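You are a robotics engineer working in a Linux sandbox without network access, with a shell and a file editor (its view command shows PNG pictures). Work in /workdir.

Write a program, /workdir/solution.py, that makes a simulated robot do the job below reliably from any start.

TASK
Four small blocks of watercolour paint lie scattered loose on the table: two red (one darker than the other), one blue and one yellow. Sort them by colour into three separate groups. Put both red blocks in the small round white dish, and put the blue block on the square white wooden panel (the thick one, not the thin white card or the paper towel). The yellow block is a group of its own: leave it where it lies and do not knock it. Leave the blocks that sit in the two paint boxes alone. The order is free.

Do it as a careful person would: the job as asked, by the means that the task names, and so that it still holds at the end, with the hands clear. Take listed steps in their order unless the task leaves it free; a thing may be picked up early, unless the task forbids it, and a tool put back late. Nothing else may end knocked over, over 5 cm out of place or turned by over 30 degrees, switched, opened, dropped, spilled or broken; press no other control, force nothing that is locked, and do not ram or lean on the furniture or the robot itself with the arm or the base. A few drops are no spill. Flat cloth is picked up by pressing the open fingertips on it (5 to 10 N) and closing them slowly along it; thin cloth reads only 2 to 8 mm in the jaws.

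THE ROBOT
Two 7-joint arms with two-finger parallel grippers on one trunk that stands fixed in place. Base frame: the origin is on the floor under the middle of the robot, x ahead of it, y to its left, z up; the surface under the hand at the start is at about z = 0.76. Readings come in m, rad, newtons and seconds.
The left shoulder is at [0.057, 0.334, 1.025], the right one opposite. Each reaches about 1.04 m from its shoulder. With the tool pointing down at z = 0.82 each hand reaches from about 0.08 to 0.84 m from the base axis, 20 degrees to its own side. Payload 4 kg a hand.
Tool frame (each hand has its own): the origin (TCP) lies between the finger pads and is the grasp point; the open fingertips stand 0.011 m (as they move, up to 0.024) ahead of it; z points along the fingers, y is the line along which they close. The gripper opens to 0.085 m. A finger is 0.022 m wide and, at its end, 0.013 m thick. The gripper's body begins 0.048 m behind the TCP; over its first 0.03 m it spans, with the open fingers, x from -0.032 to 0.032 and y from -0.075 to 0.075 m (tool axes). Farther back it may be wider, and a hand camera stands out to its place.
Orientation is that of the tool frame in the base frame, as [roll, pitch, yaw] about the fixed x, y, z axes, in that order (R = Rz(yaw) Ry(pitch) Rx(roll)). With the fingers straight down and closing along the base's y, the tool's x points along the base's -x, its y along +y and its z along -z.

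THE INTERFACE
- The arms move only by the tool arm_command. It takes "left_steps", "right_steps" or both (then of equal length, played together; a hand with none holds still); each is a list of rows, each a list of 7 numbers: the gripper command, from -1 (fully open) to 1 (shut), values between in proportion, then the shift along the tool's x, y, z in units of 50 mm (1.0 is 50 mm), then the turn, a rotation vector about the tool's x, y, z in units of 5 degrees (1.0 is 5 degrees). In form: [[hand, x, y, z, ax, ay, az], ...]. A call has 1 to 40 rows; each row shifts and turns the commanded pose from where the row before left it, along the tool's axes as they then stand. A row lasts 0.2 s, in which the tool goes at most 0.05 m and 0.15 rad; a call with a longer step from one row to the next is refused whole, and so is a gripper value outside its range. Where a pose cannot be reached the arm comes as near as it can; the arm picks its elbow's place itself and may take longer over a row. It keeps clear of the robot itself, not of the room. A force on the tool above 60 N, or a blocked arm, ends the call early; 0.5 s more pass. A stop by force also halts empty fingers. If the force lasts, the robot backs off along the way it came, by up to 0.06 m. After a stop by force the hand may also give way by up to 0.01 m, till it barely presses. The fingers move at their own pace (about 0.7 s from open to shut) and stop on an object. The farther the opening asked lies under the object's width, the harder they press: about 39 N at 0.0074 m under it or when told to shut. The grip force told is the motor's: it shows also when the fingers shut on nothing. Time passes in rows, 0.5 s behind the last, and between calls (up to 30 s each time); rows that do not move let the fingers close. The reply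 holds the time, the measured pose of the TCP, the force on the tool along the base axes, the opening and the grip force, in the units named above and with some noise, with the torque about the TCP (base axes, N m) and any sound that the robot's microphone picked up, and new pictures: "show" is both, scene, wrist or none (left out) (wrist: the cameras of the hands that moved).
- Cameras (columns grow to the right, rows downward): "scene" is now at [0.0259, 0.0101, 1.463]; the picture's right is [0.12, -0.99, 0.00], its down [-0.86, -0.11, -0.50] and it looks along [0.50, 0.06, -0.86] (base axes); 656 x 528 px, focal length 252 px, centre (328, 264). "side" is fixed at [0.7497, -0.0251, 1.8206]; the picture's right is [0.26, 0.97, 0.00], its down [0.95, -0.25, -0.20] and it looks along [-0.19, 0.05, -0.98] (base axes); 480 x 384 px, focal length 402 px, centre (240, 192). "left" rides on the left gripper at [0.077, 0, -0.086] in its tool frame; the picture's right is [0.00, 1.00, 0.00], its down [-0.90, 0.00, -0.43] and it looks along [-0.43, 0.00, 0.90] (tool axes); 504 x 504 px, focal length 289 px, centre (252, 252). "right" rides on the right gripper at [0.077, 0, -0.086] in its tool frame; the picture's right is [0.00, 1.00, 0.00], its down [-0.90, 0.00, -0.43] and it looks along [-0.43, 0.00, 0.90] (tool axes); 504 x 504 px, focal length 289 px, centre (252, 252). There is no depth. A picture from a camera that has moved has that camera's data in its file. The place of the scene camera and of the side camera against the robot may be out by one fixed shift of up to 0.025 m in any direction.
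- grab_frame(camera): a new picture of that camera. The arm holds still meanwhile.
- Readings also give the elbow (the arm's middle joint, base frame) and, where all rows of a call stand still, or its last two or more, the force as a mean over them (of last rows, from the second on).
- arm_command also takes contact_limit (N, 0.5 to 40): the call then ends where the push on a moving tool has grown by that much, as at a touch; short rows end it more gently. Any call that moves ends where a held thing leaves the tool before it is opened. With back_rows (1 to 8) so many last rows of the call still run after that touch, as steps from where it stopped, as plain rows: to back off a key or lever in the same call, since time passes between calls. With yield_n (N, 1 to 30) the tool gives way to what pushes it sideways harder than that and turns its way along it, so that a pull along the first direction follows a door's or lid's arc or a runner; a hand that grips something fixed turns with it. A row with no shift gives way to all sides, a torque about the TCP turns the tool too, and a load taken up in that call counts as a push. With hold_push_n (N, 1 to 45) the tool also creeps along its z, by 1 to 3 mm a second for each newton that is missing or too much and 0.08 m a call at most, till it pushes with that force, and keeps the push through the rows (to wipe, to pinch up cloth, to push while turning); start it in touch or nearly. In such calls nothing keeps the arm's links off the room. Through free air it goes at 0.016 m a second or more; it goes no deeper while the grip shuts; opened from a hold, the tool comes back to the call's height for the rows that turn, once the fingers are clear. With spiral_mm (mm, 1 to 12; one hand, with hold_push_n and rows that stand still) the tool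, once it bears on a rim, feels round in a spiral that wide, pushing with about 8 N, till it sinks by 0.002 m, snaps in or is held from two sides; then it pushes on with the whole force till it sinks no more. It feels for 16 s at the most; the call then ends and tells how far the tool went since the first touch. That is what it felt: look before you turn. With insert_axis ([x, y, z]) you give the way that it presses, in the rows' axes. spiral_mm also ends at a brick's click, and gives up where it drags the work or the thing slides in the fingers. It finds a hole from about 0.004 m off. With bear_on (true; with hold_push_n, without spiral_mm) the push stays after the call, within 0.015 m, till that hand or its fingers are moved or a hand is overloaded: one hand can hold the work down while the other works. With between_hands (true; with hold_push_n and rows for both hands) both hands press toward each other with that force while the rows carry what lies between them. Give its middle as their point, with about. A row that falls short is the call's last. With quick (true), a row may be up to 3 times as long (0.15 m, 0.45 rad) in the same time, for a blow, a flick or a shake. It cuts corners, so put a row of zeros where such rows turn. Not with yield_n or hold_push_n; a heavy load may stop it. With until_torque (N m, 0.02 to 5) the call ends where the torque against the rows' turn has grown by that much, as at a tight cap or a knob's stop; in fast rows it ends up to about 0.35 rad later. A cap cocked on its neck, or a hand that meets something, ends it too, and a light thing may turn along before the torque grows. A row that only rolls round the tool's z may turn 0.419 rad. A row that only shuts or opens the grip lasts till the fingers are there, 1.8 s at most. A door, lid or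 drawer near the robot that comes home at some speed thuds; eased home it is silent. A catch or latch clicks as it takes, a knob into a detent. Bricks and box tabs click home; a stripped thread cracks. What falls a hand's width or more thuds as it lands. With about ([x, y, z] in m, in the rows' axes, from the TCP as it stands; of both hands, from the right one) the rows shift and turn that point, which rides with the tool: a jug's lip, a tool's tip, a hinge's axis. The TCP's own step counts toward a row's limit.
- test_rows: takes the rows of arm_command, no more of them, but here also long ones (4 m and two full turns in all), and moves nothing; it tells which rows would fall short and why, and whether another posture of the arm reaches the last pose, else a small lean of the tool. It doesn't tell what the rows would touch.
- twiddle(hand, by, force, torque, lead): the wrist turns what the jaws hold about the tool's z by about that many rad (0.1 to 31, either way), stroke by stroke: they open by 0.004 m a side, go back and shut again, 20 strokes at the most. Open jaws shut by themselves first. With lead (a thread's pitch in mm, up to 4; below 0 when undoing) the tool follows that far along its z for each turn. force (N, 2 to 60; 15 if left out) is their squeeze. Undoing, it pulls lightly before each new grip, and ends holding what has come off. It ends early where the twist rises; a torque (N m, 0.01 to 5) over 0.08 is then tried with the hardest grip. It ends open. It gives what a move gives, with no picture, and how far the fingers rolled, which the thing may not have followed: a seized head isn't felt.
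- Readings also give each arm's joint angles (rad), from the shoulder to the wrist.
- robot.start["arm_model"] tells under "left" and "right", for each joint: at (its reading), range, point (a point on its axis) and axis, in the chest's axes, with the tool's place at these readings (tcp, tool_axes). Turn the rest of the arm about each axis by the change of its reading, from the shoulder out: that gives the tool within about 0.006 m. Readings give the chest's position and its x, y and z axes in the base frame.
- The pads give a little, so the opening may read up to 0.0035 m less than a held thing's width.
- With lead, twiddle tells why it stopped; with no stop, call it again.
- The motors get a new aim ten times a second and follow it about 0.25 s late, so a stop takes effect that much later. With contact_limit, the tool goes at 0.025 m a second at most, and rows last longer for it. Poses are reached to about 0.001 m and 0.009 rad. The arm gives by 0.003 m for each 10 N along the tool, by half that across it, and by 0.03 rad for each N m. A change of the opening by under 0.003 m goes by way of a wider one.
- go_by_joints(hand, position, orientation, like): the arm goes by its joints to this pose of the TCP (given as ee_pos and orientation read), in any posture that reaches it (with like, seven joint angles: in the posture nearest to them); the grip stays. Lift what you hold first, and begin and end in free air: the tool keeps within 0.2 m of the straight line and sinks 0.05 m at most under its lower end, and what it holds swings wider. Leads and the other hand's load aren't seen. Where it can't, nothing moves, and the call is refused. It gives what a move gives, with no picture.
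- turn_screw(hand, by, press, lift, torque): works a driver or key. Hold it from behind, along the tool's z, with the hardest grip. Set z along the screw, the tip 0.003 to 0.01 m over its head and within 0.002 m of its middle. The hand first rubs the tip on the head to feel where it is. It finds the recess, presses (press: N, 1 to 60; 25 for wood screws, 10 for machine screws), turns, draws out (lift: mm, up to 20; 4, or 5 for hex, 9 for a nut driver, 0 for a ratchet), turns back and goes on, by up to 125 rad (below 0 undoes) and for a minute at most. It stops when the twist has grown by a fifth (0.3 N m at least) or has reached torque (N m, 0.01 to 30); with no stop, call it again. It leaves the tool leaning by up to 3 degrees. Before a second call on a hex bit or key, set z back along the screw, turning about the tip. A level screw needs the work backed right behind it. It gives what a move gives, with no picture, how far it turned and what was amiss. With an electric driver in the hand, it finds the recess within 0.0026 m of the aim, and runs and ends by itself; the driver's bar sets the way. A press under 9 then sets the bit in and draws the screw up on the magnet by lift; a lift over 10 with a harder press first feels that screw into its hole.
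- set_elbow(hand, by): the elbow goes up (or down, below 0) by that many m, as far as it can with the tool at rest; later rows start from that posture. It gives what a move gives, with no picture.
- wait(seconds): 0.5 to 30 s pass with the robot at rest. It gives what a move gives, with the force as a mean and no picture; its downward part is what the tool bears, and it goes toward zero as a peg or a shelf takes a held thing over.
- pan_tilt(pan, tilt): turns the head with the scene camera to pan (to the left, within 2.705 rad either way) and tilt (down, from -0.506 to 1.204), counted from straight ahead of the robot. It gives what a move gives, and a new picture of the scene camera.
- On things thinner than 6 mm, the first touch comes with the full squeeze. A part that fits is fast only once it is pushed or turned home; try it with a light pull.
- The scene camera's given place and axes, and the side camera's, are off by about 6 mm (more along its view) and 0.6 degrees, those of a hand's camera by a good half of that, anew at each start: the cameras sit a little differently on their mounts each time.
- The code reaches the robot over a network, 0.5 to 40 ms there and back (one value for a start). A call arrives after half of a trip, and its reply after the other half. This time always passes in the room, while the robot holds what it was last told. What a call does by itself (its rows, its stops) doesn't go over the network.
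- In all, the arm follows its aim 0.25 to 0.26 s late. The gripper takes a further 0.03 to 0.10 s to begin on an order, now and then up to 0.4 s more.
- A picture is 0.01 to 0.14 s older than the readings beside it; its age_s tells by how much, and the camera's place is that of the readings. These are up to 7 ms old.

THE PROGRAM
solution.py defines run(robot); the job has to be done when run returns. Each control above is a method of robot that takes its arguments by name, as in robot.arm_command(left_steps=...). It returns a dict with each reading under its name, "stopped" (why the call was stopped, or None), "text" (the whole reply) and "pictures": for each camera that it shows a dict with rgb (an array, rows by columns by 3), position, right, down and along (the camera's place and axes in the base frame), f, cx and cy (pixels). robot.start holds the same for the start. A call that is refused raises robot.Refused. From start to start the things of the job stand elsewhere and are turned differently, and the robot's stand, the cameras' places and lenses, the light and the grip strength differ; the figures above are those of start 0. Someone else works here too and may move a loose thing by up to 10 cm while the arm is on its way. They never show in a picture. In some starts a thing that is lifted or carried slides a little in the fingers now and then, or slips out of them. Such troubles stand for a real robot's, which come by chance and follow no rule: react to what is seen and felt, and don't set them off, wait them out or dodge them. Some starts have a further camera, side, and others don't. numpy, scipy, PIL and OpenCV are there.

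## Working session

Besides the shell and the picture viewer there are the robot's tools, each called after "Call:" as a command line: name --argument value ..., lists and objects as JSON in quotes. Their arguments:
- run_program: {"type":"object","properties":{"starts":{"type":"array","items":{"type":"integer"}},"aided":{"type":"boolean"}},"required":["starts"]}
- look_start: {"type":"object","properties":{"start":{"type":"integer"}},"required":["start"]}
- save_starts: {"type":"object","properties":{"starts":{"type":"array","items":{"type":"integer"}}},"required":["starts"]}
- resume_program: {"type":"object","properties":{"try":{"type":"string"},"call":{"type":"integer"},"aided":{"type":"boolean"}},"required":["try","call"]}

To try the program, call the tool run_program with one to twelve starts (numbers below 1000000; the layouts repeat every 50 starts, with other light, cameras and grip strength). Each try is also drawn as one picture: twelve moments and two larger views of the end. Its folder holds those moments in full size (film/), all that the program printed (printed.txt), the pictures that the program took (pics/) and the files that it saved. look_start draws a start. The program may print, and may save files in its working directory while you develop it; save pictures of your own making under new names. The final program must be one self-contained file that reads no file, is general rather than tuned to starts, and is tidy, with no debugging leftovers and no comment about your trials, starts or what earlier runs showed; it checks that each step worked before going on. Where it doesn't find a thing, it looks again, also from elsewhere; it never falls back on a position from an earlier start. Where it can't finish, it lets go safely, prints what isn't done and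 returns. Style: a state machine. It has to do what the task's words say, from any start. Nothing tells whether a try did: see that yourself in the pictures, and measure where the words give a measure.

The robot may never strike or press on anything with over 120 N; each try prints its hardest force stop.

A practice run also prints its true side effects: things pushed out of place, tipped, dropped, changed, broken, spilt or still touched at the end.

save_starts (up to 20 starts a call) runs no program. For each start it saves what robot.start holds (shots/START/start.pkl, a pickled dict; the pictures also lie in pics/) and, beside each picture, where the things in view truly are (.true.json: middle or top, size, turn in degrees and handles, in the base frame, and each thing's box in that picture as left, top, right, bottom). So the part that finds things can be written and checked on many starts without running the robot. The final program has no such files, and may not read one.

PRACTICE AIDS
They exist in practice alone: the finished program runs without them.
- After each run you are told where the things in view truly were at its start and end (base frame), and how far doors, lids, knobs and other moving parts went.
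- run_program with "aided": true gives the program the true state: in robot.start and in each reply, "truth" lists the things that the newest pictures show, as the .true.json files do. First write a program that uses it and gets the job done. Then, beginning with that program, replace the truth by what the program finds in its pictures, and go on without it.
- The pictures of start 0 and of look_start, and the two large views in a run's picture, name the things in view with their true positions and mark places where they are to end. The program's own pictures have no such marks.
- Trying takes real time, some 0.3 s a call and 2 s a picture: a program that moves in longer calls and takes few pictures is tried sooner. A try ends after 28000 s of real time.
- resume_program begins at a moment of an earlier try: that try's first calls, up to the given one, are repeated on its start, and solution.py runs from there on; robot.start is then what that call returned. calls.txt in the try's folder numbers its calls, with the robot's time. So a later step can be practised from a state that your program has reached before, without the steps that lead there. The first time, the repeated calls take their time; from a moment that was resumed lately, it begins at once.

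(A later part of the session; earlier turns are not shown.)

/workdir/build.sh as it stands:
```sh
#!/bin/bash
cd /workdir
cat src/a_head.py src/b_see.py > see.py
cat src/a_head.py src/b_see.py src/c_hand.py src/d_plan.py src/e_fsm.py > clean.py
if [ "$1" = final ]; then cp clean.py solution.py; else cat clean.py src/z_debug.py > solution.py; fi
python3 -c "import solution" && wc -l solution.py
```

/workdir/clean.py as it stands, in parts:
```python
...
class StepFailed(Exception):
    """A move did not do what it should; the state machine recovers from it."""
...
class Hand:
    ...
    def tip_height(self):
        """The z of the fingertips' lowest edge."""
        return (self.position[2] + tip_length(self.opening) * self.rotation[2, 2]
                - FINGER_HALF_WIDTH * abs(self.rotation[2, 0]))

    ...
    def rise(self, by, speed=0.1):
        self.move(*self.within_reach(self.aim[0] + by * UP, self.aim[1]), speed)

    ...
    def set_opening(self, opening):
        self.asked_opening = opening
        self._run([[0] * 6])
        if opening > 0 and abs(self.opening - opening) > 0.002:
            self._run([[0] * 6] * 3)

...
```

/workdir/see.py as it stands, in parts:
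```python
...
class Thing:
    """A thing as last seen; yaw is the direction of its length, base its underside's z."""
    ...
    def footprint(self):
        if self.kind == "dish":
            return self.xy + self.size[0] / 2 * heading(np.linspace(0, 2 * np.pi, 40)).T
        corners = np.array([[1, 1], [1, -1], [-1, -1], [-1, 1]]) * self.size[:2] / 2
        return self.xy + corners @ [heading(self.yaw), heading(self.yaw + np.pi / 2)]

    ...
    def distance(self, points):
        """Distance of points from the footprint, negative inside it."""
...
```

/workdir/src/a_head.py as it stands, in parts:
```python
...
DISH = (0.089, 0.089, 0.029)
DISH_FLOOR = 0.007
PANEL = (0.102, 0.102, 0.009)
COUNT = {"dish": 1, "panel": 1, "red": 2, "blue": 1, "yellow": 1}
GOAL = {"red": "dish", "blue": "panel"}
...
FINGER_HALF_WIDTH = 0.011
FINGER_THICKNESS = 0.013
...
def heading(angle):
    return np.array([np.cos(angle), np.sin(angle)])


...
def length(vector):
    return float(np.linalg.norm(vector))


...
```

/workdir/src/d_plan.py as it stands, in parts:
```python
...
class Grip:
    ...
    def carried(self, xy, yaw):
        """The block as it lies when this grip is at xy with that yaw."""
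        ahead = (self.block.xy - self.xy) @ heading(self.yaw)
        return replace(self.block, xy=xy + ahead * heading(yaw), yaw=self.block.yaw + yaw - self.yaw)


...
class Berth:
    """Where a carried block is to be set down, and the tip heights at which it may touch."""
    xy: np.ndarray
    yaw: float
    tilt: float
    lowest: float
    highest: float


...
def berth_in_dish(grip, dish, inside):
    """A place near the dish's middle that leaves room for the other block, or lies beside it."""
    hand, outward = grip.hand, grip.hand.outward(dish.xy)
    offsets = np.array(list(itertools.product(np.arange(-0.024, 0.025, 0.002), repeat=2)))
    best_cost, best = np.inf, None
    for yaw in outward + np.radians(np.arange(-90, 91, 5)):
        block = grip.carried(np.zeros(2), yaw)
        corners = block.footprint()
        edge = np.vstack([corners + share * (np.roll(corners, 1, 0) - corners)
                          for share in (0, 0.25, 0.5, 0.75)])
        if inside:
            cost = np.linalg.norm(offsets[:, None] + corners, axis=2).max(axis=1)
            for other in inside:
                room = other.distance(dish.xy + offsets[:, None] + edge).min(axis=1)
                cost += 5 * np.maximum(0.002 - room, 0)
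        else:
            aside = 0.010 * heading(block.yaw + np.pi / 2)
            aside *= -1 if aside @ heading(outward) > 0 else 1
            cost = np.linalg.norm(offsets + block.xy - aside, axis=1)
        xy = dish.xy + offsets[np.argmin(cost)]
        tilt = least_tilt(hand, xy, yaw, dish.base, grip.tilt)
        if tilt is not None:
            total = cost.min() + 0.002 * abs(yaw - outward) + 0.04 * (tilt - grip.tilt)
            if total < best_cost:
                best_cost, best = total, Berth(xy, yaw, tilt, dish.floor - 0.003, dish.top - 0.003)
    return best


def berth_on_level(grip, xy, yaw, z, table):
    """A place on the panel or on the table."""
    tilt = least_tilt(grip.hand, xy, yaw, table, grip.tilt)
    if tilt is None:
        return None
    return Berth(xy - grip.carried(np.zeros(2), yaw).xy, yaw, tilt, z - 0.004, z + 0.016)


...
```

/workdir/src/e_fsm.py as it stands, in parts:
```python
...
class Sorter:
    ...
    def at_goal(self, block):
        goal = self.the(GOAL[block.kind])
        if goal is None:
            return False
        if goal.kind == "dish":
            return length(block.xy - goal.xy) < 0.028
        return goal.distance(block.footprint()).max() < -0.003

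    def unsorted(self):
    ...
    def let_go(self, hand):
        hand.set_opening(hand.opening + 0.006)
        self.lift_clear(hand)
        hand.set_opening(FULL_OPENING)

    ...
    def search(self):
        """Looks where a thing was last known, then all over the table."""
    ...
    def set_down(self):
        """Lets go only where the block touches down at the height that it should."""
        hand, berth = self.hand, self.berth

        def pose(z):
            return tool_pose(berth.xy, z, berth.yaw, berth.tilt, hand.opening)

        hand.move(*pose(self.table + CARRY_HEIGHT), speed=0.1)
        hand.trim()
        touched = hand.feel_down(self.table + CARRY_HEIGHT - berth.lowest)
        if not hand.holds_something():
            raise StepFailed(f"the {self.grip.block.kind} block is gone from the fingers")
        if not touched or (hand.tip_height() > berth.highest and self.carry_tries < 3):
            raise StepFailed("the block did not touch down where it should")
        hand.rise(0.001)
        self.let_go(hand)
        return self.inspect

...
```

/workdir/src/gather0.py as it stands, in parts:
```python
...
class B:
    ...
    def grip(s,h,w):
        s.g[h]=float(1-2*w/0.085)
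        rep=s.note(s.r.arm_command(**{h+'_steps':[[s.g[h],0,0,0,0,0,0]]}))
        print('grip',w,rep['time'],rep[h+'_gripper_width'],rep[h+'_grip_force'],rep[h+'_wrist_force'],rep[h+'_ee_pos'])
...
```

```bash
cd /workdir && for s in 7 9 12; do echo "=== $s"; grep -v "STOP stopped in row .* the force on the tool changed" runs/007_start$s/log.txt | cut -c1-190 | sed 's/ j \[.*//' | awk 'NR>10'; done
```

```text
=== 7
[45] choose 
[45] aim 
[73]    view 8 l dish 0.729 0.456 0 q0.98 | blue 0.699 0.315 4 q0.96
[76]    view 9 l blue 0.699 0.315 6 q0.95
[76] grasp left blue xy [0.699 0.315] yaw 6 tilt 0.08 span 0.021 open 0.039 cost 0.17
[84]    feel True tip 0.1 w 39.2 at [0.6977 0.3151]
[87]    shut 21.3 tip 0.9
[88] carry 
[94]    STOP stopped in row 2 (left hand): the held thing left the tool; the commanded pose is now the measured one
[94]    FAIL StepFailed('the left arm was stopped: stopped in row 2 (left hand): the held thing left the tool; the commanded pose is now the measured one')
[94] recover 
[94]    shut 0.0 tip 52.7
[96] choose 
[96] search 
[98]    view 10 l panel 0.622 -0.097 50 q0.91 | red 0.730 -0.035 6 q0.93 | blue 0.612 -0.070 146 q0.96
[98] choose 
[98] aim 
[104]    view 11 l red 0.731 -0.035 4 q0.92 | red 0.759 0.113 172 q0.87
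[108]    view 12 l red 0.759 0.113 174 q0.87
[108] grasp left red xy [0.759 0.113] yaw -6 tilt 0.08 span 0.021 open 0.039 cost 0.19
[117]    feel True tip 0.1 w 39.3 at [0.7584 0.1133]
[119]    shut 21.2 tip 0.9
[121] carry 
[127]    view 13 l dish 0.730 0.458 0 q0.98
[127] set_down xy [0.728 0.468] yaw 11 tilt 0.08
[137]    feel True tip 11.2 w 21.2 at [0.7272 0.4674]
[142] inspect 
[144]    view 14 l dish 0.729 0.463 0 q0.91 | red 0.729 0.472 12 q0.94
[144] choose 
[144] aim 
[149]    view 15 l panel 0.621 -0.098 50 q0.85 | red 0.730 -0.035 6 q0.96 | blue 0.612 -0.070 146 q0.93 | yellow 0.753 -0.089 2 q0.83
[153]    view 16 l red 0.730 -0.035 6 q0.95 | yellow 0.753 -0.090 2 q0.79
[153] grasp left red xy [ 0.73  -0.035] yaw 6 tilt 0.24 span 0.021 open 0.039 cost 0.38
[164]    feel True tip 0.2 w 39.0 at [ 0.7268 -0.0352]
[166]    shut 21.3 tip 0.9
[167] carry 
[175]    view 17 l dish 0.729 0.463 0 q0.90 | red 0.728 0.472 14 q0.95
[175] set_down xy [0.733 0.449] yaw 12 tilt 0.24
[184]    feel True tip 17.2 w 21.3 at [0.7298 0.4487]
[189] inspect 
[191]    view 18 l dish 0.730 0.459 0 q0.81 | red 0.728 0.469 14 q0.95 | red 0.733 0.447 16 q0.90
[191] choose 
[191] verify 
[194]    view 19 l dish 0.729 0.459 0 q0.82 | red 0.729 0.469 16 q0.95 | red 0.733 0.447 14 q0.91
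[201]    view 20 r panel 0.623 -0.098 50 q0.91 | blue 0.613 -0.072 148 q0.95
[201] choose 
[201] finish table 0.7606 mounts [[0.5, -0.9, -3.8, 6.4, -2.5, -2.6], [3.5, -0.1, 0.5, -0.0, 6.9, 1.8]]
=== 9
[45] choose 
[45] aim 
[75]    view 8 l red 0.604 0.087 46 q0.95
[78]    view 9 l red 0.604 0.087 46 q0.94
[78] grasp left red xy [0.604 0.087] yaw 46 tilt 0.0 span 0.021 open 0.039 cost 0.14
[88]    feel True tip 0.1 w 39.3 at [0.6041 0.0866]
[90]    shut 21.0 tip 1.6
[91] carry 
[97]    view 10 l dish 0.601 0.411 0 q0.98
[97] set_down xy [0.599 0.421] yaw 13 tilt 0.0
[107]    feel True tip 11.0 w 21.0 at [0.6003 0.4205]
[112] inspect 
[115]    view 11 l dish 0.599 0.419 0 q0.92 | red 0.599 0.425 10 q0.96
[115] choose 
[115] aim 
[119]    view 12 l red 0.739 0.293 6 q0.89 | blue 0.638 0.235 46 q0.91 | yellow 0.777 0.247 6 q0.82
[124]    view 13 l red 0.740 0.293 6 q0.91 | yellow 0.778 0.247 6 q0.77
[124] grasp left red xy [0.735 0.292] yaw 6 tilt 0.0 span 0.021 open 0.039 cost 0.22
[134]    feel True tip 0.2 w 39.3 at [0.7341 0.2923]
[136]    shut 21.2 tip 1.0
[138] carry 
[143]    view 14 l dish 0.600 0.420 0 q0.90 | red 0.599 0.424 14 q0.97
[143] set_down xy [0.6 0.4] yaw 14 tilt 0.0
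[150]    feel True tip 29.4 w 21.2 at [0.6006 0.3997]
[150]    FAIL StepFailed('the block did not touch down where it should')
[150] recover 
[151]    shut 21.2 tip 29.4
[152] carry 
[156]    view 15 l dish 0.599 0.420 0 q0.92 | red 0.599 0.425 10 q0.97
[156] set_down xy [0.597 0.4  ] yaw 9 tilt 0.0
[162]    feel True tip 29.5 w 21.2 at [0.5957 0.3995]
[162]    FAIL StepFailed('the block did not touch down where it should')
[162] recover 
[163]    shut 21.2 tip 29.6
[165] carry 
[168]    view 16 l dish 0.600 0.420 0 q0.90 | red 0.599 0.424 14 q0.97
[168] set_down xy [0.6 0.4] yaw 14 tilt 0.0
[176]    feel True tip 29.7 w 21.2 at [0.5998 0.3986]
[180] inspect 
[183]    view 17 l dish 0.599 0.420 0 q0.81 | red 0.597 0.432 10 q0.96 | red 0.600 0.408 6 q0.86
[183] choose 
[183] aim 
[187]    view 18 l red 0.600 0.418 14 q0.83 | blue 0.639 0.235 52 q0.97 | yellow 0.778 0.248 6 q0.80
[191]    view 19 l blue 0.639 0.236 52 q0.97 | yellow 0.779 0.247 6 q0.75
[191] grasp left blue xy [0.639 0.236] yaw 52 tilt 0.24 span 0.021 open 0.039 cost 0.37
[201]    feel True tip 0.4 w 38.9 at [0.6376 0.2347]
[204]    shut 21.3 tip 0.3
[205] carry 
[211]    view 20 l panel 0.677 -0.116 42 q0.97
[211] set_down xy [ 0.677 -0.116] yaw -36 tilt 0.24
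[221]    feel True tip 9.9 w 21.3 at [ 0.6758 -0.1146]
[226] inspect 
[228]    view 21 l panel 0.677 -0.116 42 q0.92 | blue 0.677 -0.115 146 q0.97
[228] choose 
[228] verify 
[234]    view 22 l dish 0.599 0.420 0 q0.82 | red 0.597 0.432 10 q0.96 | red 0.600 0.408 6 q0.86
[242]    view 23 r panel 0.676 -0.117 42 q0.93 | blue 0.676 -0.116 146 q0.97
[242] choose 
[242] finish table 0.7601 mounts [[-3.8, 1.0, 0.6, 6.7, -5.2, 4.5], [0.6, 2.4, -0.3, 0.7, -0.1, 6.7]]
=== 12
[45] choose 
[45] aim 
[78]    view 8 l red 0.692 0.350 154 q0.90 | blue 0.610 0.195 138 q0.95 | yellow 0.693 0.182 94 q0.90
[82]    view 9 l blue 0.586 0.263 134 q0.93 | yellow 0.694 0.182 94 q0.85
[82] choose 
[82] aim 
[85]    view 10 l red 0.692 0.350 152 q0.92 | blue 0.585 0.263 134 q0.95
[89]    view 11 l blue 0.586 0.263 134 q0.94
[89] grasp left blue xy [0.586 0.263] yaw -46 tilt 0.0 span 0.021 open 0.039 cost 0.09
[98]    feel True tip 0.1 w 39.1 at [0.5854 0.2632]
[100]    shut 21.2 tip 1.1
[102] carry 
[107]    view 12 l panel 0.593 -0.085 4 q0.95 | red 0.634 0.025 166 q0.91
[107] set_down xy [ 0.593 -0.085] yaw -38 tilt 0.0
[119]    feel True tip 10.6 w 21.2 at [ 0.5935 -0.0867]
[124] inspect 
[126]    view 13 l panel 0.592 -0.085 4 q0.90 | red 0.634 0.025 166 q0.91 | blue 0.593 -0.087 144 q0.96
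[126] choose 
[126] aim 
[130]    view 14 l panel 0.591 -0.085 4 q0.85 | red 0.634 0.025 164 q0.90 | blue 0.593 -0.087 140 q0.97 | yellow 0.694 0.181 96 q0.85
[134]    view 15 l red 0.634 0.025 164 q0.91 | blue 0.593 -0.087 140 q0.97
[134] grasp left red xy [0.634 0.025] yaw -16 tilt 0.0 span 0.021 open 0.039 cost 0.10
[145]    feel True tip 0.3 w 39.4 at [0.6333 0.0233]
[147]    shut 21.4 tip 1.7
[149] carry 
[151]    STOP stopped in row 9 (left hand): the held thing left the tool; the commanded pose is now the measured one
[151]    FAIL StepFailed('the left arm was stopped: stopped in row 9 (left hand): the held thing left the tool; the commanded pose is now the measured one')
[151] recover 
[152]    shut 0.0 tip 49.9
[153] choose 
[153] search 
[156]    view 16 l dish 0.595 0.380 0 q0.98 | red 0.627 0.064 166 q0.95 | red 0.692 0.350 154 q0.90 | yellow 0.693 0.181 94 q0.90
[156] choose 
[156] aim 
[160]    view 17 l panel 0.591 -0.086 4 q0.85 | red 0.627 0.064 166 q0.94 | blue 0.593 -0.087 142 q0.97 | yellow 0.694 0.182 96 q0.83
[165]    view 18 l red 0.627 0.065 166 q0.94
[165] grasp left red xy [0.627 0.065] yaw -14 tilt 0.0 span 0.021 open 0.039 cost 0.09
[175]    feel True tip 0.3 w 39.6 at [0.6267 0.065 ]
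[177]    shut 21.1 tip 1.3
[178] carry 
[181]    STOP stopped in row 9 (left hand): the held thing left the tool; the commanded pose is now the measured one
[181]    FAIL StepFailed('the left arm was stopped: stopped in row 9 (left hand): the held thing left the tool; the commanded pose is now the measured one')
[181] recover 
[182]    shut 0.0 tip 49.8
[183] choose 
[183] search 
[186]    view 19 l dish 0.595 0.380 0 q0.99 | red 0.623 0.110 172 q0.95 | red 0.692 0.350 154 q0.90 | yellow 0.693 0.182 94 q0.90
[186] choose 
[186] aim 
[191]    view 20 l red 0.623 0.111 172 q0.94 | yellow 0.694 0.182 94 q0.83
[195]    view 21 l red 0.623 0.111 170 q0.94 | yellow 0.694 0.182 94 q0.80
[195] grasp left red xy [0.623 0.111] yaw -10 tilt 0.0 span 0.021 open 0.039 cost 0.09
[205]    feel True tip 0.4 w 39.7 at [0.6237 0.1113]
[207]    shut 21.3 tip 0.7
[209] carry 
[211]    STOP stopped in row 7 (left hand): the held thing left the tool; the commanded pose is now the measured one
[211]    FAIL StepFailed('the left arm was stopped: stopped in row 7 (left hand): the held thing left the tool; the commanded pose is now the measured one')
[211] recover 
[211]    shut 0.0 tip 50.5
[213] choose 
[213] search 
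[215]    view 22 l dish 0.595 0.380 0 q0.99 | red 0.622 0.118 166 q0.95 | red 0.692 0.350 156 q0.90 | yellow 0.694 0.181 96 q0.90
[215] choose 
[215] aim 
[220]    view 23 l red 0.622 0.119 166 q0.94 | yellow 0.694 0.182 96 q0.82
[224]    view 24 l red 0.622 0.119 166 q0.93 | yellow 0.694 0.182 94 q0.79
[224] grasp left red xy [0.622 0.119] yaw -14 tilt 0.0 span 0.021 open 0.039 cost 0.08
[235]    feel True tip -0.0 w 39.6 at [0.6231 0.1188]
[237]    shut 21.3 tip 1.1
[239] carry 
[244]    view 25 l dish 0.595 0.382 0 q0.97
[244] set_down xy [0.595 0.372] yaw -0 tilt 0.0
[254]    feel True tip 11.1 w 21.3 at [0.5958 0.3724]
[258] inspect 
[261]    view 26 l dish 0.596 0.376 0 q0.92 | red 0.594 0.369 178 q0.97 | red 0.692 0.351 154 q0.92
[261] choose 
[261] aim 
[265]    view 27 l dish 0.597 0.376 0 q0.88 | red 0.595 0.370 178 q0.93 | red 0.692 0.350 156 q0.91 | yellow 0.693 0.181 94 q0.81
[270]    view 28 l dish 0.597 0.376 0 q0.87 | red 0.594 0.370 178 q0.95 | red 0.692 0.350 156 q0.90
[270] grasp left red xy [0.692 0.35 ] yaw -24 tilt 0.0 span 0.021 open 0.039 cost 0.10
[280]    feel True tip 0.2 w 39.3 at [0.6927 0.3507]
[283]    shut 21.2 tip 0.9
[284] carry 
[288]    view 29 l dish 0.597 0.376 0 q0.86 | red 0.594 0.369 178 q0.97
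[288] set_down xy [0.597 0.394] yaw -1 tilt 0.0
[297]    feel True tip 18.5 w 21.2 at [0.5973 0.392 ]
[302] inspect 
[304]    view 30 l dish 0.596 0.381 0 q0.81 | red 0.596 0.396 4 q0.94 | red 0.595 0.373 4 q0.91
[304] choose 
[304] verify 
[307]    view 31 l dish 0.596 0.382 0 q0.81 | red 0.596 0.397 4 q0.94 | red 0.595 0.373 4 q0.91
[314]    view 32 r panel 0.591 -0.084 4 q0.91 | blue 0.593 -0.087 142 q0.97
[314] choose 
[314] finish table 0.7607 mounts [[1.3, -1.9, 3.0, 2.2, 1.6, -2.2], [4.6, 0.5, -0.2, 0.8, -2.9, -8.3]]
```

View /workdir/runs/007_start12/film.png

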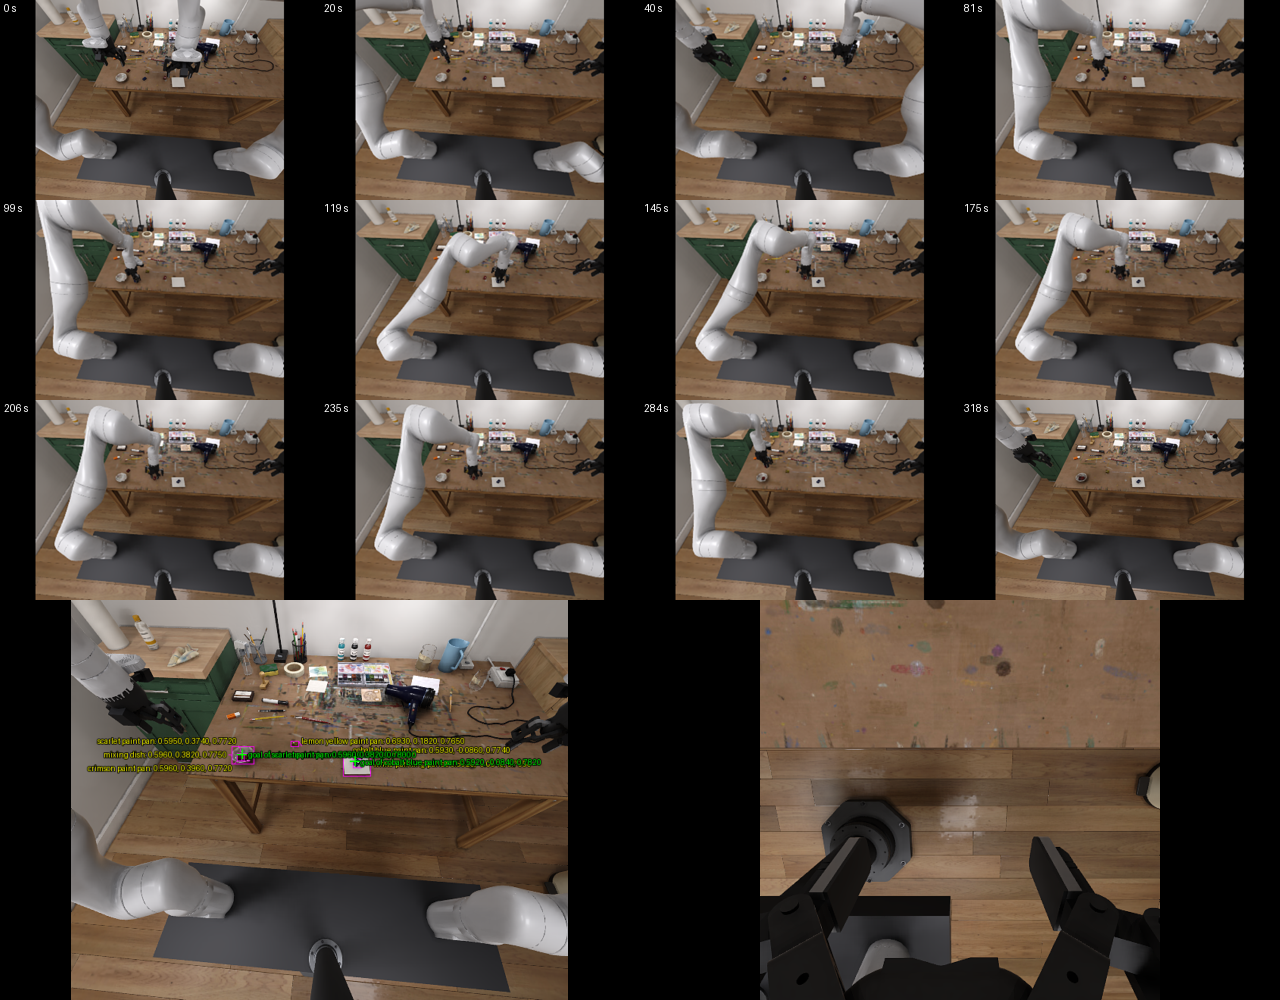

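```bash
cd /workdir && python3 - <<'E'
def sub(p,a,b):
    s=open(p).read(); assert s.count(a)==1,(p,a,s.count(a)); open(p,'w').write(s.replace(a,b))
sub('src/a_head.py',"DISH_FLOOR = 0.007\n","DISH_FLOOR = 0.007\nDISH_WALL = ((0.028, 0.032, 0.044), (DISH_FLOOR, 0.011, 0.031))  # radii, and heights that clear it\n")
sub('src/d_plan.py','''    """Where a carried block is to be set down, and the tip heights at which it may touch."""
    xy: np.ndarray
    yaw: float
    tilt: float
    lowest: float
    highest: float
''','''    """Where a carried block is to be set down, and the tip heights at which it may be let go."""
    xy: np.ndarray
    yaw: float
    tilt: float
    lowest: float
    highest: float
    must_touch: bool
''')
sub('src/d_plan.py',"aside = 0.010 * heading(block.yaw + np.pi / 2)","aside = 0.0115 * heading(block.yaw + np.pi / 2)")
sub('src/d_plan.py',"np.arange(-0.024, 0.025, 0.002)","np.arange(-0.024, 0.0245, 0.001)")
sub('src/d_plan.py','''                best_cost, best = total, Berth(xy, yaw, tilt, dish.floor - 0.003, dish.top - 0.003)
    return best
''','''                best_cost, best = total, (xy, yaw, tilt)
    if best is None:
        return None
    xy, yaw, tilt = best
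    fingers = Thing("fingers", xy, yaw, (2 * FINGER_HALF_WIDTH, grip.span + 2 * FINGER_THICKNESS), 0)
    spread = np.linalg.norm(fingers.footprint() - dish.xy, axis=1).max()
    lowest = dish.base + np.interp(spread, *DISH_WALL)
    return Berth(xy, yaw, tilt, lowest, max(lowest + 0.003, dish.top - 0.005), must_touch=False)
''')
sub('src/d_plan.py',"    return Berth(xy - grip.carried(np.zeros(2), yaw).xy, yaw, tilt, z - 0.004, z + 0.016)",
"    xy = xy - grip.carried(np.zeros(2), yaw).xy\n    return Berth(xy, yaw, tilt, z - 0.004, z + 0.016, must_touch=True)")
sub('src/e_fsm.py','''        if not touched or (hand.tip_height() > berth.highest and self.carry_tries < 3):
            raise StepFailed("the block did not touch down where it should")
        hand.rise(0.001)
''','''        if berth.must_touch and not touched:
            raise StepFailed("there is nothing under the block")
        if hand.tip_height() > berth.highest and self.carry_tries < 3:
            raise StepFailed("the block or a finger came down on something")
        if touched:
            hand.rise(0.001)
''')
sub('src/e_fsm.py','"""Lets go only where the block touches down at the height that it should."""','"""Feels its way down, and lets go only at the height where the block should rest."""')
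sub('src/e_fsm.py',"hand.set_opening(hand.opening + 0.006)","hand.set_opening(hand.opening + 0.005)")
sub('src/e_fsm.py','''        if goal is None:
            return False
        if goal.kind == "dish":
            return length(block.xy - goal.xy) < 0.028
        return goal.distance(block.footprint()).max() < -0.003
''','''        return goal is not None and length(block.xy - goal.xy) < 0.027
''')
E
./build.sh
```

```text
1141 solution.py
```

Call:
run_program --starts '[13,15,17,18,19,20,21,22,24,25,26,27]' --aided true

```text
start 13: the program ran to its end; ended at 211 s after 118 calls; force stops 0; side effects: none; picture: runs/008_start13/film.png
truly, at the start (base frame, m): crimson paint pan middle [0.649, 0.166, 0.765], turned -88.0 degrees; mixing dish middle [0.815, 0.39, 0.775], turned -126.0 degrees; scarlet paint pan middle [0.698, 0.193, 0.765], turned 22.0 degrees; cobalt blue paint pan middle [0.708, 0.037, 0.765], turned -112.0 degrees; white painting panel middle [0.827, -0.219, 0.765], turned -99.0 degrees; lemon yellow paint pan middle [0.831, 0.031, 0.765], turned -78.0 degrees
truly, at the end (base frame, m): crimson paint pan middle [0.817, 0.378, 0.772], turned -86.0 degrees; mixing dish middle [0.815, 0.389, 0.775], turned -127.0 degrees; scarlet paint pan middle [0.814, 0.4, 0.772], turned 94.0 degrees; cobalt blue paint pan middle [0.828, -0.218, 0.774], turned -81.0 degrees; white painting panel middle [0.827, -0.219, 0.765], turned -99.0 degrees; lemon yellow paint pan middle [0.831, 0.031, 0.765], turned -78.0 degrees
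truly, parts that move: ink pad lid turns from 0 (shut) to 125 (open) degrees: -0 at the start, -0 to -0 on the way, -0 at the end
Done: both red blocks are in the dish and the blue block is on the panel.

start 15: the program ran to its end; ended at 210 s after 117 calls; force stops 0; side effects: none; picture: runs/008_start15/film.png
truly, at the start (base frame, m): crimson paint pan middle [0.654, 0.308, 0.765], turned 71.0 degrees; mixing dish middle [0.763, 0.239, 0.775], turned -171.0 degrees; scarlet paint pan middle [0.652, -0.102, 0.765], turned 176.0 degrees; cobalt blue paint pan middle [0.624, 0.077, 0.765], turned 78.0 degrees; white painting panel middle [0.727, -0.197, 0.765], turned 14.0 degrees; lemon yellow paint pan middle [0.66, 0.221, 0.765], turned -36.0 degrees
truly, at the end (base frame, m): crimson paint pan middle [0.762, 0.231, 0.772], turned 82.0 degrees; mixing dish middle [0.763, 0.241, 0.775], turned -172.0 degrees; scarlet paint pan middle [0.765, 0.253, 0.772], turned -98.0 degrees; cobalt blue paint pan middle [0.727, -0.197, 0.774], turned 102.0 degrees; white painting panel middle [0.727, -0.197, 0.765], turned 14.0 degrees; lemon yellow paint pan middle [0.66, 0.221, 0.765], turned -36.0 degrees
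truly, parts that move: ink pad lid turns from 0 (shut) to 125 (open) degrees: -0 at the start, -0 to -0 on the way, -0 at the end
Done: both red blocks are in the dish and the blue block is on the panel.

start 17: the program ran to its end; ended at 249 s after 132 calls; force stops 0; side effects: none; picture: runs/008_start17/film.png
truly, at the start (base frame, m): crimson paint pan middle [0.669, 0.177, 0.765], turned -120.0 degrees; mixing dish middle [0.696, 0.358, 0.775], turned 84.0 degrees; scarlet paint pan middle [0.744, 0.171, 0.765], turned 84.0 degrees; cobalt blue paint pan middle [0.755, 0.117, 0.765], turned 55.0 degrees; white painting panel middle [0.787, -0.034, 0.765], turned 17.0 degrees; lemon yellow paint pan middle [0.663, 0.134, 0.765], turned -103.0 degrees
truly, at the end (base frame, m): crimson paint pan middle [0.683, 0.357, 0.772], turned -176.0 degrees; mixing dish middle [0.696, 0.358, 0.775], turned 84.0 degrees; scarlet paint pan middle [0.707, 0.359, 0.772], turned 2.0 degrees; cobalt blue paint pan middle [0.787, -0.034, 0.774], turned 63.0 degrees; white painting panel middle [0.787, -0.034, 0.765], turned 17.0 degrees; lemon yellow paint pan middle [0.663, 0.134, 0.765], turned -103.0 degrees
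truly, parts that move: ink pad lid turns from 0 (shut) to 125 (open) degrees: -0 at the start, -0 to -0 on the way, -0 at the end
grasp: the fingers did not shut on the red block
Done: both red blocks are in the dish and the blue block is on the panel.

start 18: the program ran to its end; ended at 314 s after 174 calls; force stops 0; side effects: none; picture: runs/008_start18/film.png
truly, at the start (base frame, m): crimson paint pan middle [0.83, 0.266, 0.765], turned -19.0 degrees; mixing dish middle [0.711, 0.343, 0.775], turned -169.0 degrees; scarlet paint pan middle [0.823, 0.019, 0.765], turned 65.0 degrees; cobalt blue paint pan middle [0.639, 0.1, 0.765], turned 18.0 degrees; white painting panel middle [0.736, -0.118, 0.765], turned 95.0 degrees; lemon yellow paint pan middle [0.767, 0.262, 0.765], turned 113.0 degrees
truly, at the end (base frame, m): crimson paint pan middle [0.703, 0.343, 0.772], turned 4.0 degrees; mixing dish middle [0.715, 0.343, 0.775], turned -168.0 degrees; scarlet paint pan middle [0.725, 0.343, 0.772], turned 3.0 degrees; cobalt blue paint pan middle [0.734, -0.117, 0.774], turned -72.0 degrees; white painting panel middle [0.736, -0.118, 0.765], turned 95.0 degrees; lemon yellow paint pan middle [0.767, 0.262, 0.765], turned 113.0 degrees
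truly, parts that move: ink pad lid turns from 0 (shut) to 125 (open) degrees: -0 at the start, -0 to -0 on the way, -0 at the end
grasp: the fingers did not shut on the blue block
carry: the left arm was stopped: stopped in row 13 (left hand): the held thing left the tool; the commanded pose is now the measured one
carry: the left arm was stopped: stopped in row 10 (left hand): the held thing left the tool; the commanded pose is now the measured one
Done: both red blocks are in the dish and the blue block is on the panel.

start 19: the program ran to its end; ended at 311 s after 167 calls; force stops 0; side effects: none; picture: runs/008_start19/film.png
truly, at the start (base frame, m): crimson paint pan middle [0.642, -0.056, 0.765], turned 8.0 degrees; mixing dish middle [0.629, 0.063, 0.775], turned -27.0 degrees; scarlet paint pan middle [0.562, -0.144, 0.765], turned -178.0 degrees; cobalt blue paint pan middle [0.728, 0.188, 0.765], turned 69.0 degrees; white painting panel middle [0.608, -0.402, 0.765], turned 90.0 degrees; lemon yellow paint pan middle [0.628, -0.226, 0.765], turned 30.0 degrees
truly, at the end (base frame, m): crimson paint pan middle [0.626, 0.056, 0.772], turned 58.0 degrees; mixing dish middle [0.631, 0.066, 0.775], turned -27.0 degrees; scarlet paint pan middle [0.638, 0.073, 0.772], turned 57.0 degrees; cobalt blue paint pan middle [0.607, -0.403, 0.774], turned 82.0 degrees; white painting panel middle [0.608, -0.402, 0.765], turned 90.0 degrees; lemon yellow paint pan middle [0.628, -0.226, 0.765], turned 30.0 degrees
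truly, parts that move: dryer filter lid turns from 0 (shut) to 110 (open) degrees: -0 at the start, -0 to -0 on the way, -0 at the end; ink pad lid turns from 0 (shut) to 125 (open) degrees: -0 at the start, -0 to -0 on the way, -0 at the end
grasp: the fingers did not shut on the red block
Done: both red blocks are in the dish and the blue block is on the panel.

start 20: the program ran to its end; ended at 243 s after 122 calls; force stops 0; side effects: none; picture: runs/008_start20/film.png
truly, at the start (base frame, m): crimson paint pan middle [0.66, -0.174, 0.765], turned -22.0 degrees; mixing dish middle [0.687, 0.235, 0.775], turned -73.0 degrees; scarlet paint pan middle [0.695, 0.087, 0.765], turned 88.0 degrees; cobalt blue paint pan middle [0.74, 0.143, 0.765], turned 134.0 degrees; white painting panel middle [0.599, -0.381, 0.765], turned -129.0 degrees; lemon yellow paint pan middle [0.535, -0.199, 0.765], turned -94.0 degrees
truly, at the end (base frame, m): crimson paint pan middle [0.685, 0.225, 0.772], turned -98.0 degrees; mixing dish middle [0.688, 0.237, 0.775], turned -72.0 degrees; scarlet paint pan middle [0.69, 0.247, 0.772], turned 82.0 degrees; cobalt blue paint pan middle [0.597, -0.38, 0.774], turned 85.0 degrees; white painting panel middle [0.599, -0.381, 0.765], turned -129.0 degrees; lemon yellow paint pan middle [0.535, -0.199, 0.765], turned -94.0 degrees
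Done: both red blocks are in the dish and the blue block is on the panel.

start 21: the program ran to its end; ended at 247 s after 132 calls; force stops 0; side effects: none; picture: runs/008_start21/film.png
truly, at the start (base frame, m): crimson paint pan middle [0.778, 0.362, 0.765], turned -116.0 degrees; mixing dish middle [0.682, 0.277, 0.775], turned 86.0 degrees; scarlet paint pan middle [0.574, 0.006, 0.765], turned -154.0 degrees; cobalt blue paint pan middle [0.703, 0.123, 0.765], turned 69.0 degrees; white painting panel middle [0.76, 0.031, 0.765], turned 77.0 degrees; lemon yellow paint pan middle [0.667, 0.037, 0.765], turned -142.0 degrees
truly, at the end (base frame, m): crimson paint pan middle [0.688, 0.289, 0.772], turned -106.0 degrees; mixing dish middle [0.683, 0.281, 0.775], turned 85.0 degrees; scarlet paint pan middle [0.68, 0.268, 0.772], turned -106.0 degrees; cobalt blue paint pan middle [0.759, 0.032, 0.774], turned 66.0 degrees; white painting panel middle [0.76, 0.031, 0.765], turned 77.0 degrees; lemon yellow paint pan middle [0.667, 0.037, 0.765], turned -142.0 degrees
truly, parts that move: ink pad lid turns from 0 (shut) to 125 (open) degrees: -0 at the start, -0 to -0 on the way, -0 at the end
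grasp: the fingers did not shut on the blue block
Done: both red blocks are in the dish and the blue block is on the panel.

start 22: the program ran to its end; ended at 260 s after 148 calls; force stops 0; side effects: none; picture: runs/008_start22/film.png
truly, at the start (base frame, m): crimson paint pan middle [0.698, 0.141, 0.765], turned -101.0 degrees; mixing dish middle [0.787, 0.262, 0.775], turned 2.0 degrees; scarlet paint pan middle [0.835, -0.054, 0.765], turned -159.0 degrees; cobalt blue paint pan middle [0.713, -0.057, 0.765], turned 24.0 degrees; white painting panel middle [0.816, -0.272, 0.765], turned -88.0 degrees; lemon yellow paint pan middle [0.613, -0.171, 0.765], turned 87.0 degrees
truly, at the end (base frame, m): crimson paint pan middle [0.786, 0.253, 0.772], turned -95.0 degrees; mixing dish middle [0.787, 0.263, 0.775], turned 2.0 degrees; scarlet paint pan middle [0.788, 0.275, 0.772], turned -93.0 degrees; cobalt blue paint pan middle [0.816, -0.272, 0.774], turned 5.0 degrees; white painting panel middle [0.816, -0.272, 0.765], turned -88.0 degrees; lemon yellow paint pan middle [0.613, -0.171, 0.765], turned 87.0 degrees
truly, parts that move: dryer filter lid turns from 0 (shut) to 110 (open) degrees: -0 at the start, -0 to -0 on the way, -0 at the end
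Done: both red blocks are in the dish and the blue block is on the panel.

start 24: the program ran to its end; ended at 245 s after 137 calls; force stops 0; side effects: none; picture: runs/008_start24/film.png
truly, at the start (base frame, m): crimson paint pan middle [0.659, -0.107, 0.765], turned -51.0 degrees; mixing dish middle [0.756, 0.109, 0.775], turned 143.0 degrees; scarlet paint pan middle [0.702, -0.018, 0.765], turned -91.0 degrees; cobalt blue paint pan middle [0.63, 0.078, 0.765], turned 96.0 degrees; white painting panel middle [0.738, -0.472, 0.765], turned 156.0 degrees; lemon yellow paint pan middle [0.572, -0.169, 0.765], turned 110.0 degrees
truly, at the end (base frame, m): crimson paint pan middle [0.754, 0.099, 0.772], turned -109.0 degrees; mixing dish middle [0.755, 0.11, 0.775], turned 143.0 degrees; scarlet paint pan middle [0.758, 0.121, 0.772], turned -108.0 degrees; cobalt blue paint pan middle [0.738, -0.47, 0.774], turned 79.0 degrees; white painting panel middle [0.738, -0.472, 0.765], turned 156.0 degrees; lemon yellow paint pan middle [0.572, -0.169, 0.765], turned 110.0 degrees
truly, parts that move: dryer heat switch slides from 0 (shut) to 16 (open) mm: 16 at the start, 16 to 16 on the way, 16 at the end; dryer speed switch slides from 0 (shut) to 16 (open) mm: -0 at the start, -0 to -0 on the way, -0 at the end; dryer filter lid turns from 0 (shut) to 110 (open) degrees: -0 at the start, -0 to -0 on the way, -0 at the end; ink pad lid turns from 0 (shut) to 125 (open) degrees: -0 at the start, -0 to -0 on the way, -0 at the end
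grasp: the fingers did not shut on the red block
Done: both red blocks are in the dish and the blue block is on the panel.

start 25: the program ran to its end; ended at 317 s after 174 calls; force stops 0; side effects: none; picture: runs/008_start25/film.png
truly, at the start (base frame, m): crimson paint pan middle [0.57, -0.004, 0.765], turned 174.0 degrees; mixing dish middle [0.651, 0.375, 0.775], turned 17.0 degrees; scarlet paint pan middle [0.647, 0.166, 0.765], turned -171.0 degrees; cobalt blue paint pan middle [0.575, 0.224, 0.765], turned 179.0 degrees; white painting panel middle [0.727, 0.044, 0.765], turned -162.0 degrees; lemon yellow paint pan middle [0.528, 0.283, 0.765], turned -158.0 degrees; wide wash brush middle [0.85, 0.13, 0.765], turned 78.0 degrees
truly, at the end (base frame, m): crimson paint pan middle [0.655, 0.361, 0.772], turned -85.0 degrees; mixing dish middle [0.652, 0.373, 0.775], turned 16.0 degrees; scarlet paint pan middle [0.651, 0.384, 0.772], turned -87.0 degrees; cobalt blue paint pan middle [0.727, 0.045, 0.774], turned 67.0 degrees; white painting panel middle [0.727, 0.044, 0.765], turned -162.0 degrees; lemon yellow paint pan middle [0.528, 0.283, 0.765], turned -158.0 degrees
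truly, parts that move: dryer filter lid turns from 0 (shut) to 110 (open) degrees: -0 at the start, -0 to -0 on the way, -0 at the end; ink pad lid turns from 0 (shut) to 125 (open) degrees: -0 at the start, -0 to -0 on the way, -0 at the end
grasp: the fingers did not shut on the red block
carry: the left arm was stopped: stopped in row 1 (left hand): the held thing left the tool; the commanded pose is now the measured one
carry: the left arm was stopped: stopped in row 1 (left hand): the held thing left the tool; the commanded pose is now the measured one
Done: both red blocks are in the dish and the blue block is on the panel.

start 26: the program ran to its end; ended at 290 s after 165 calls; force stops 0; side effects: none; picture: runs/008_start26/film.png
truly, at the start (base frame, m): crimson paint pan middle [0.589, 0.374, 0.765], turned -48.0 degrees; mixing dish middle [0.785, 0.322, 0.775], turned -67.0 degrees; scarlet paint pan middle [0.781, 0.143, 0.765], turned 11.0 degrees; cobalt blue paint pan middle [0.579, 0.313, 0.765], turned -88.0 degrees; white painting panel middle [0.774, -0.203, 0.765], turned -86.0 degrees; lemon yellow paint pan middle [0.617, -0.004, 0.765], turned -170.0 degrees
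truly, at the end (base frame, m): crimson paint pan middle [0.788, 0.308, 0.772], turned -79.0 degrees; mixing dish middle [0.785, 0.322, 0.775], turned -67.0 degrees; scarlet paint pan middle [0.779, 0.329, 0.772], turned -81.0 degrees; cobalt blue paint pan middle [0.775, -0.204, 0.774], turned -80.0 degrees; white painting panel middle [0.774, -0.203, 0.765], turned -86.0 degrees; lemon yellow paint pan middle [0.617, -0.004, 0.765], turned -170.0 degrees
truly, parts that move: ink pad lid turns from 0 (shut) to 125 (open) degrees: -0 at the start, -0 to -0 on the way, -0 at the end; dryer filter lid turns from 0 (shut) to 110 (open) degrees: -0 at the start, -0 to -0 on the way, -0 at the end
grasp: the fingers did not shut on the red block
Done: both red blocks are in the dish and the blue block is on the panel.

start 27: the program ran to its end; ended at 215 s after 120 calls; force stops 0; side effects: none; picture: runs/008_start27/film.png
truly, at the start (base frame, m): crimson paint pan middle [0.592, 0.13, 0.765], turned -19.0 degrees; mixing dish middle [0.674, 0.48, 0.775], turned -159.0 degrees; scarlet paint pan middle [0.607, -0.176, 0.765], turned -148.0 degrees; cobalt blue paint pan middle [0.791, -0.078, 0.765], turned -154.0 degrees; white painting panel middle [0.735, -0.232, 0.765], turned 24.0 degrees; lemon yellow paint pan middle [0.596, -0.02, 0.765], turned 80.0 degrees
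truly, at the end (base frame, m): crimson paint pan middle [0.675, 0.472, 0.772], turned 103.0 degrees; mixing dish middle [0.673, 0.481, 0.775], turned -159.0 degrees; scarlet paint pan middle [0.673, 0.493, 0.777], turned -78.0 degrees; cobalt blue paint pan middle [0.732, -0.231, 0.774], turned -172.0 degrees; white painting panel middle [0.735, -0.232, 0.765], turned 24.0 degrees; lemon yellow paint pan middle [0.596, -0.02, 0.765], turned 80.0 degrees
Done: both red blocks are in the dish and the blue block is on the panel.
```

```bash
cd /workdir && cat > dig.py <<'E'
import sys,glob,pickle,re,numpy as np
for d in sorted(glob.glob(sys.argv[1]),key=lambda s:(s.split('_')[0],int(s.split('start')[-1]))):
    L=[l.rstrip() for l in open(d+'/log.txt') if 'force on the tool changed' not in l]
    for i,l in enumerate(L):
        if 'FAIL' in l:
            print('==',d,l[:130])
            prev=[x for x in L[:i] if re.search(r'\] grasp',x)][-1:]
            for x in prev: print('     ',x[:120])
            n=0
            for x in L[i+1:]:
                if ' view ' in x or re.search(r'\] (search|aim|grasp|carry|survey|put_back)',x):
                    print('        ',x[:170]); n+=1
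                if re.search(r'\] (aim|carry)',x) or n>8: break
E
python3 dig.py 'runs/008_*'; grep -h "feel" runs/008_start27/log.txt | cut -c1-60; grep -h "dish" runs/008_start27/log.txt | tail -8
```

```text
== runs/008_start17 [134]    FAIL StepFailed('the fingers did not shut on the red block')
      [118] grasp left red xy [0.744 0.171] yaw -96 tilt 0.0 span 0.032 open 0.050 cost 0.32
         [135] search
         [139]    view 14 l dish 0.697 0.356 0 q0.76 | red 0.811 0.169 174 q0.95 | red 0.682 0.359 104 q0.92 | blue 0.754 0.116 146 q0.97 | yellow 0.663 0.134 170 q0.76
         [139] aim
== runs/008_start18 [89]    FAIL StepFailed('the fingers did not shut on the blue block')
      [71] grasp right blue xy [0.638 0.1  ] yaw 20 tilt 0.08 span 0.032 open 0.050 cost 0.34
         [90] search
         [92]    view 10 r panel 0.735 -0.121 4 q0.90 | red 0.822 0.020 156 q0.89 | blue 0.635 0.041 104 q0.96
         [92] aim
== runs/008_start18 [213]    FAIL StepFailed('the left arm was stopped: stopped in row 13 (left hand): the held thing left the tool; the commanded pos
      [194] grasp left red xy [0.823 0.019] yaw -24 tilt 0.4 span 0.021 open 0.039 cost 0.52
         [216] search
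         [218]    view 21 l dish 0.711 0.342 0 q0.84 | red 0.748 0.174 114 q0.94 | red 0.697 0.343 112 q0.93 | yellow 0.767 0.262 24 q0.90
         [218] aim
== runs/008_start18 [244]    FAIL StepFailed('the left arm was stopped: stopped in row 10 (left hand): the held thing left the tool; the commanded pos
      [228] grasp left red xy [0.748 0.174] yaw -64 tilt 0.08 span 0.021 open 0.039 cost 0.22
         [246] search
         [249]    view 24 l dish 0.711 0.342 0 q0.83 | red 0.736 0.200 136 q0.94 | red 0.697 0.344 114 q0.93 | yellow 0.767 0.262 24 q0.89
         [249] aim
== runs/008_start19 [97]    FAIL StepFailed('the fingers did not shut on the red block')
      [81] grasp left red xy [ 0.563 -0.144] yaw -88 tilt 0.0 span 0.021 open 0.039 cost 0.13
         [98] search
         [101]    view 10 l dish 0.630 0.061 0 q0.99 | red 0.643 -0.057 98 q0.91 | red 0.529 -0.219 88 q0.91 | yellow 0.628 -0.227 120 q0.81
         [101] aim
== runs/008_start21 [175]    FAIL StepFailed('the fingers did not shut on the blue block')
      [159] grasp left blue xy [0.702 0.123] yaw -22 tilt 0.24 span 0.021 open 0.039 cost 0.33
         [176] search
         [178]    view 18 l panel 0.760 0.031 76 q0.94 | dish 0.683 0.279 0 q0.77 | red 0.677 0.267 134 q0.93 | red 0.688 0.287 134 q0.82 | blue 0.721 0.202 162 q0.94 | yellow 0.6
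         [178] aim
== runs/008_start24 [181]    FAIL StepFailed('the fingers did not shut on the red block')
      [165] grasp left red xy [ 0.658 -0.107] yaw -52 tilt 0.16 span 0.032 open 0.050 cost 0.43
         [182] search
         [185]    view 18 l dish 0.753 0.108 0 q0.83 | red 0.592 -0.109 44 q0.89 | yellow 0.572 -0.169 22 q0.80
         [185] aim
== runs/008_start25 [99]    FAIL StepFailed('the fingers did not shut on the red block')
      [84] grasp left red xy [ 0.571 -0.004] yaw -96 tilt 0.0 span 0.021 open 0.039 cost 0.13
         [100] search
         [103]    view 10 l panel 0.729 0.044 18 q0.92 | red 0.577 -0.073 82 q0.92 | red 0.649 0.165 100 q0.90 | blue 0.577 0.217 90 q0.72
         [103] aim
== runs/008_start25 [217]    FAIL StepFailed('the left arm was stopped: stopped in row 1 (left hand): the held thing left the tool; the commanded pose
      [199] grasp left blue xy [0.576 0.224] yaw -90 tilt 0.16 span 0.021 open 0.039 cost 0.29
         [219] search
         [222]    view 21 l panel 0.728 0.044 18 q0.96 | blue 0.648 0.137 154 q0.94
         [222] aim
== runs/008_start25 [246]    FAIL StepFailed('the left arm was stopped: stopped in row 1 (left hand): the held thing left the tool; the commanded pose
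      [230] grasp left blue xy [0.648 0.137] yaw -28 tilt 0.16 span 0.021 open 0.039 cost 0.25
         [248] search
         [251]    view 24 l panel 0.728 0.043 18 q0.92 | blue 0.696 0.070 150 q0.96
         [251] aim
== runs/008_start26 [87]    FAIL StepFailed('the fingers did not shut on the red block')
      [71] grasp left red xy [0.589 0.373] yaw 44 tilt 0.16 span 0.021 open 0.039 cost 0.26
         [88] search
         [90]    view 10 l red 0.673 0.332 42 q0.91 | blue 0.579 0.312 0 q0.96
         [90] aim
[86]    feel True tip -0.0 w 39.0 at [0.5921 0.1288] j [0.28
[104]    feel False tip 19.7 w 21.0 at [0.6774 0.4696] j [-0
[129]    feel True tip 0.2 w 39.3 at [ 0.6057 -0.173 ] j [0.
[150]    feel False tip 25.0 w 21.7 at [0.6695 0.49  ] j [-0
[176]    feel True tip -0.1 w 50.2 at [ 0.79  -0.077] j [0.3
[195]    feel True tip 10.3 w 31.5 at [ 0.7326 -0.2311] j [0
[44]    view 0 l dish 0.673 0.480 0 q1.00 | red 0.592 0.131 80 q0.81
[44]    view 3 l dish 0.674 0.477 0 q0.93 | red 0.608 -0.176 120 q0.91 | red 0.592 0.130 76 q0.85 | blue 0.792 -0.076 122 q0.80 | yellow 0.597 -0.021 170 q0.83
[97]    view 10 l dish 0.675 0.480 0 q0.99
[110]    view 11 l dish 0.674 0.478 0 q0.90 | red 0.676 0.470 14 q0.94
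[142]    view 14 l dish 0.676 0.478 0 q0.85 | red 0.676 0.469 14 q0.95
[155]    view 15 l dish 0.673 0.481 0 q0.79 | red 0.674 0.472 14 q0.94 | red 0.671 0.493 12 q0.87
[212]    view 21 l dish 0.673 0.481 0 q0.80 | red 0.674 0.472 14 q0.94 | red 0.671 0.492 12 q0.87
```

```bash
cd /workdir && cat t1.py; (OMP_NUM_THREADS=1 timeout 550 python3 t1.py 'runs/00[78]_*/shots.pkl' | tail -60)
```

```text
from see import *
import see,pickle,time,sys,glob
cv2.setNumThreads(1)
np.set_printoptions(precision=1,suppress=True,linewidth=170)
N={'red':['scarlet','crimson'],'blue':['cobalt'],'yellow':['lemon'],'dish':['mixing'],'panel':['white']}
see.LEAST_QUALITY.update({k:v-0.15 for k,v in see.LEAST_QUALITY.items()})
E={}
for f in sorted(glob.glob(sys.argv[1])):
    S=pickle.load(open(f,'rb'));print(f)
    V=[View(s['pic'],s['hand'],s['width']) for s in S]
    m,z=calibrate(V[:8])
    for i,(s,v) in enumerate(zip(S,V)):
        v.set_mount(m[s['hand']]);t0=time.time()
        sup=find_goals(v,z)
        got=set()
        for t in sup+[b for k in('red','blue','yellow') for b in find_blocks(v,k,z,[x for x in sup if x.quality>.72],False)]:
            n=min(N[t.kind],key=lambda n:length(np.array(s['truth'][n]['centre'][:2])-t.xy));tr=s['truth'][n]
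            e=length(t.xy-tr['centre'][:2])*1000;a=abs(wrap(np.degrees(t.yaw)-tr['yaw']-90,90 if t.kind=='panel' else 180)) if t.kind!='dish' else 0
            if e<15: got.add(n);E.setdefault((t.kind,s['tag']=='survey'),[]).append((e,a,t.quality*100))
            if e>5 or a>10 or t.size in BLOCK_TIPPED or t.quality<.7: print('  ',i,s['tag'],'FALSE' if e>15 else '',t.kind,t.xy*100,f'e{e:.1f} a{a:.0f} q{t.quality:.2f}',t.size in BLOCK_TIPPED)
        for k,ns in N.items():
            for n in ns:
                tr=s['truth'][n];th=Thing(k,np.array(tr['centre'][:2]),np.radians(tr['yaw']+90),{'dish':DISH,'panel':PANEL}.get(k,BLOCK_FLAT),z)
                if n not in got and v.shows(th): print('  ',i,s['tag'],'MISS',n)
        E.setdefault('t',[]).append([time.time()-t0])
for k,v in E.items(): v=np.array(v);print(k,len(v),v.mean(0),v.min(0),v.max(0))
```

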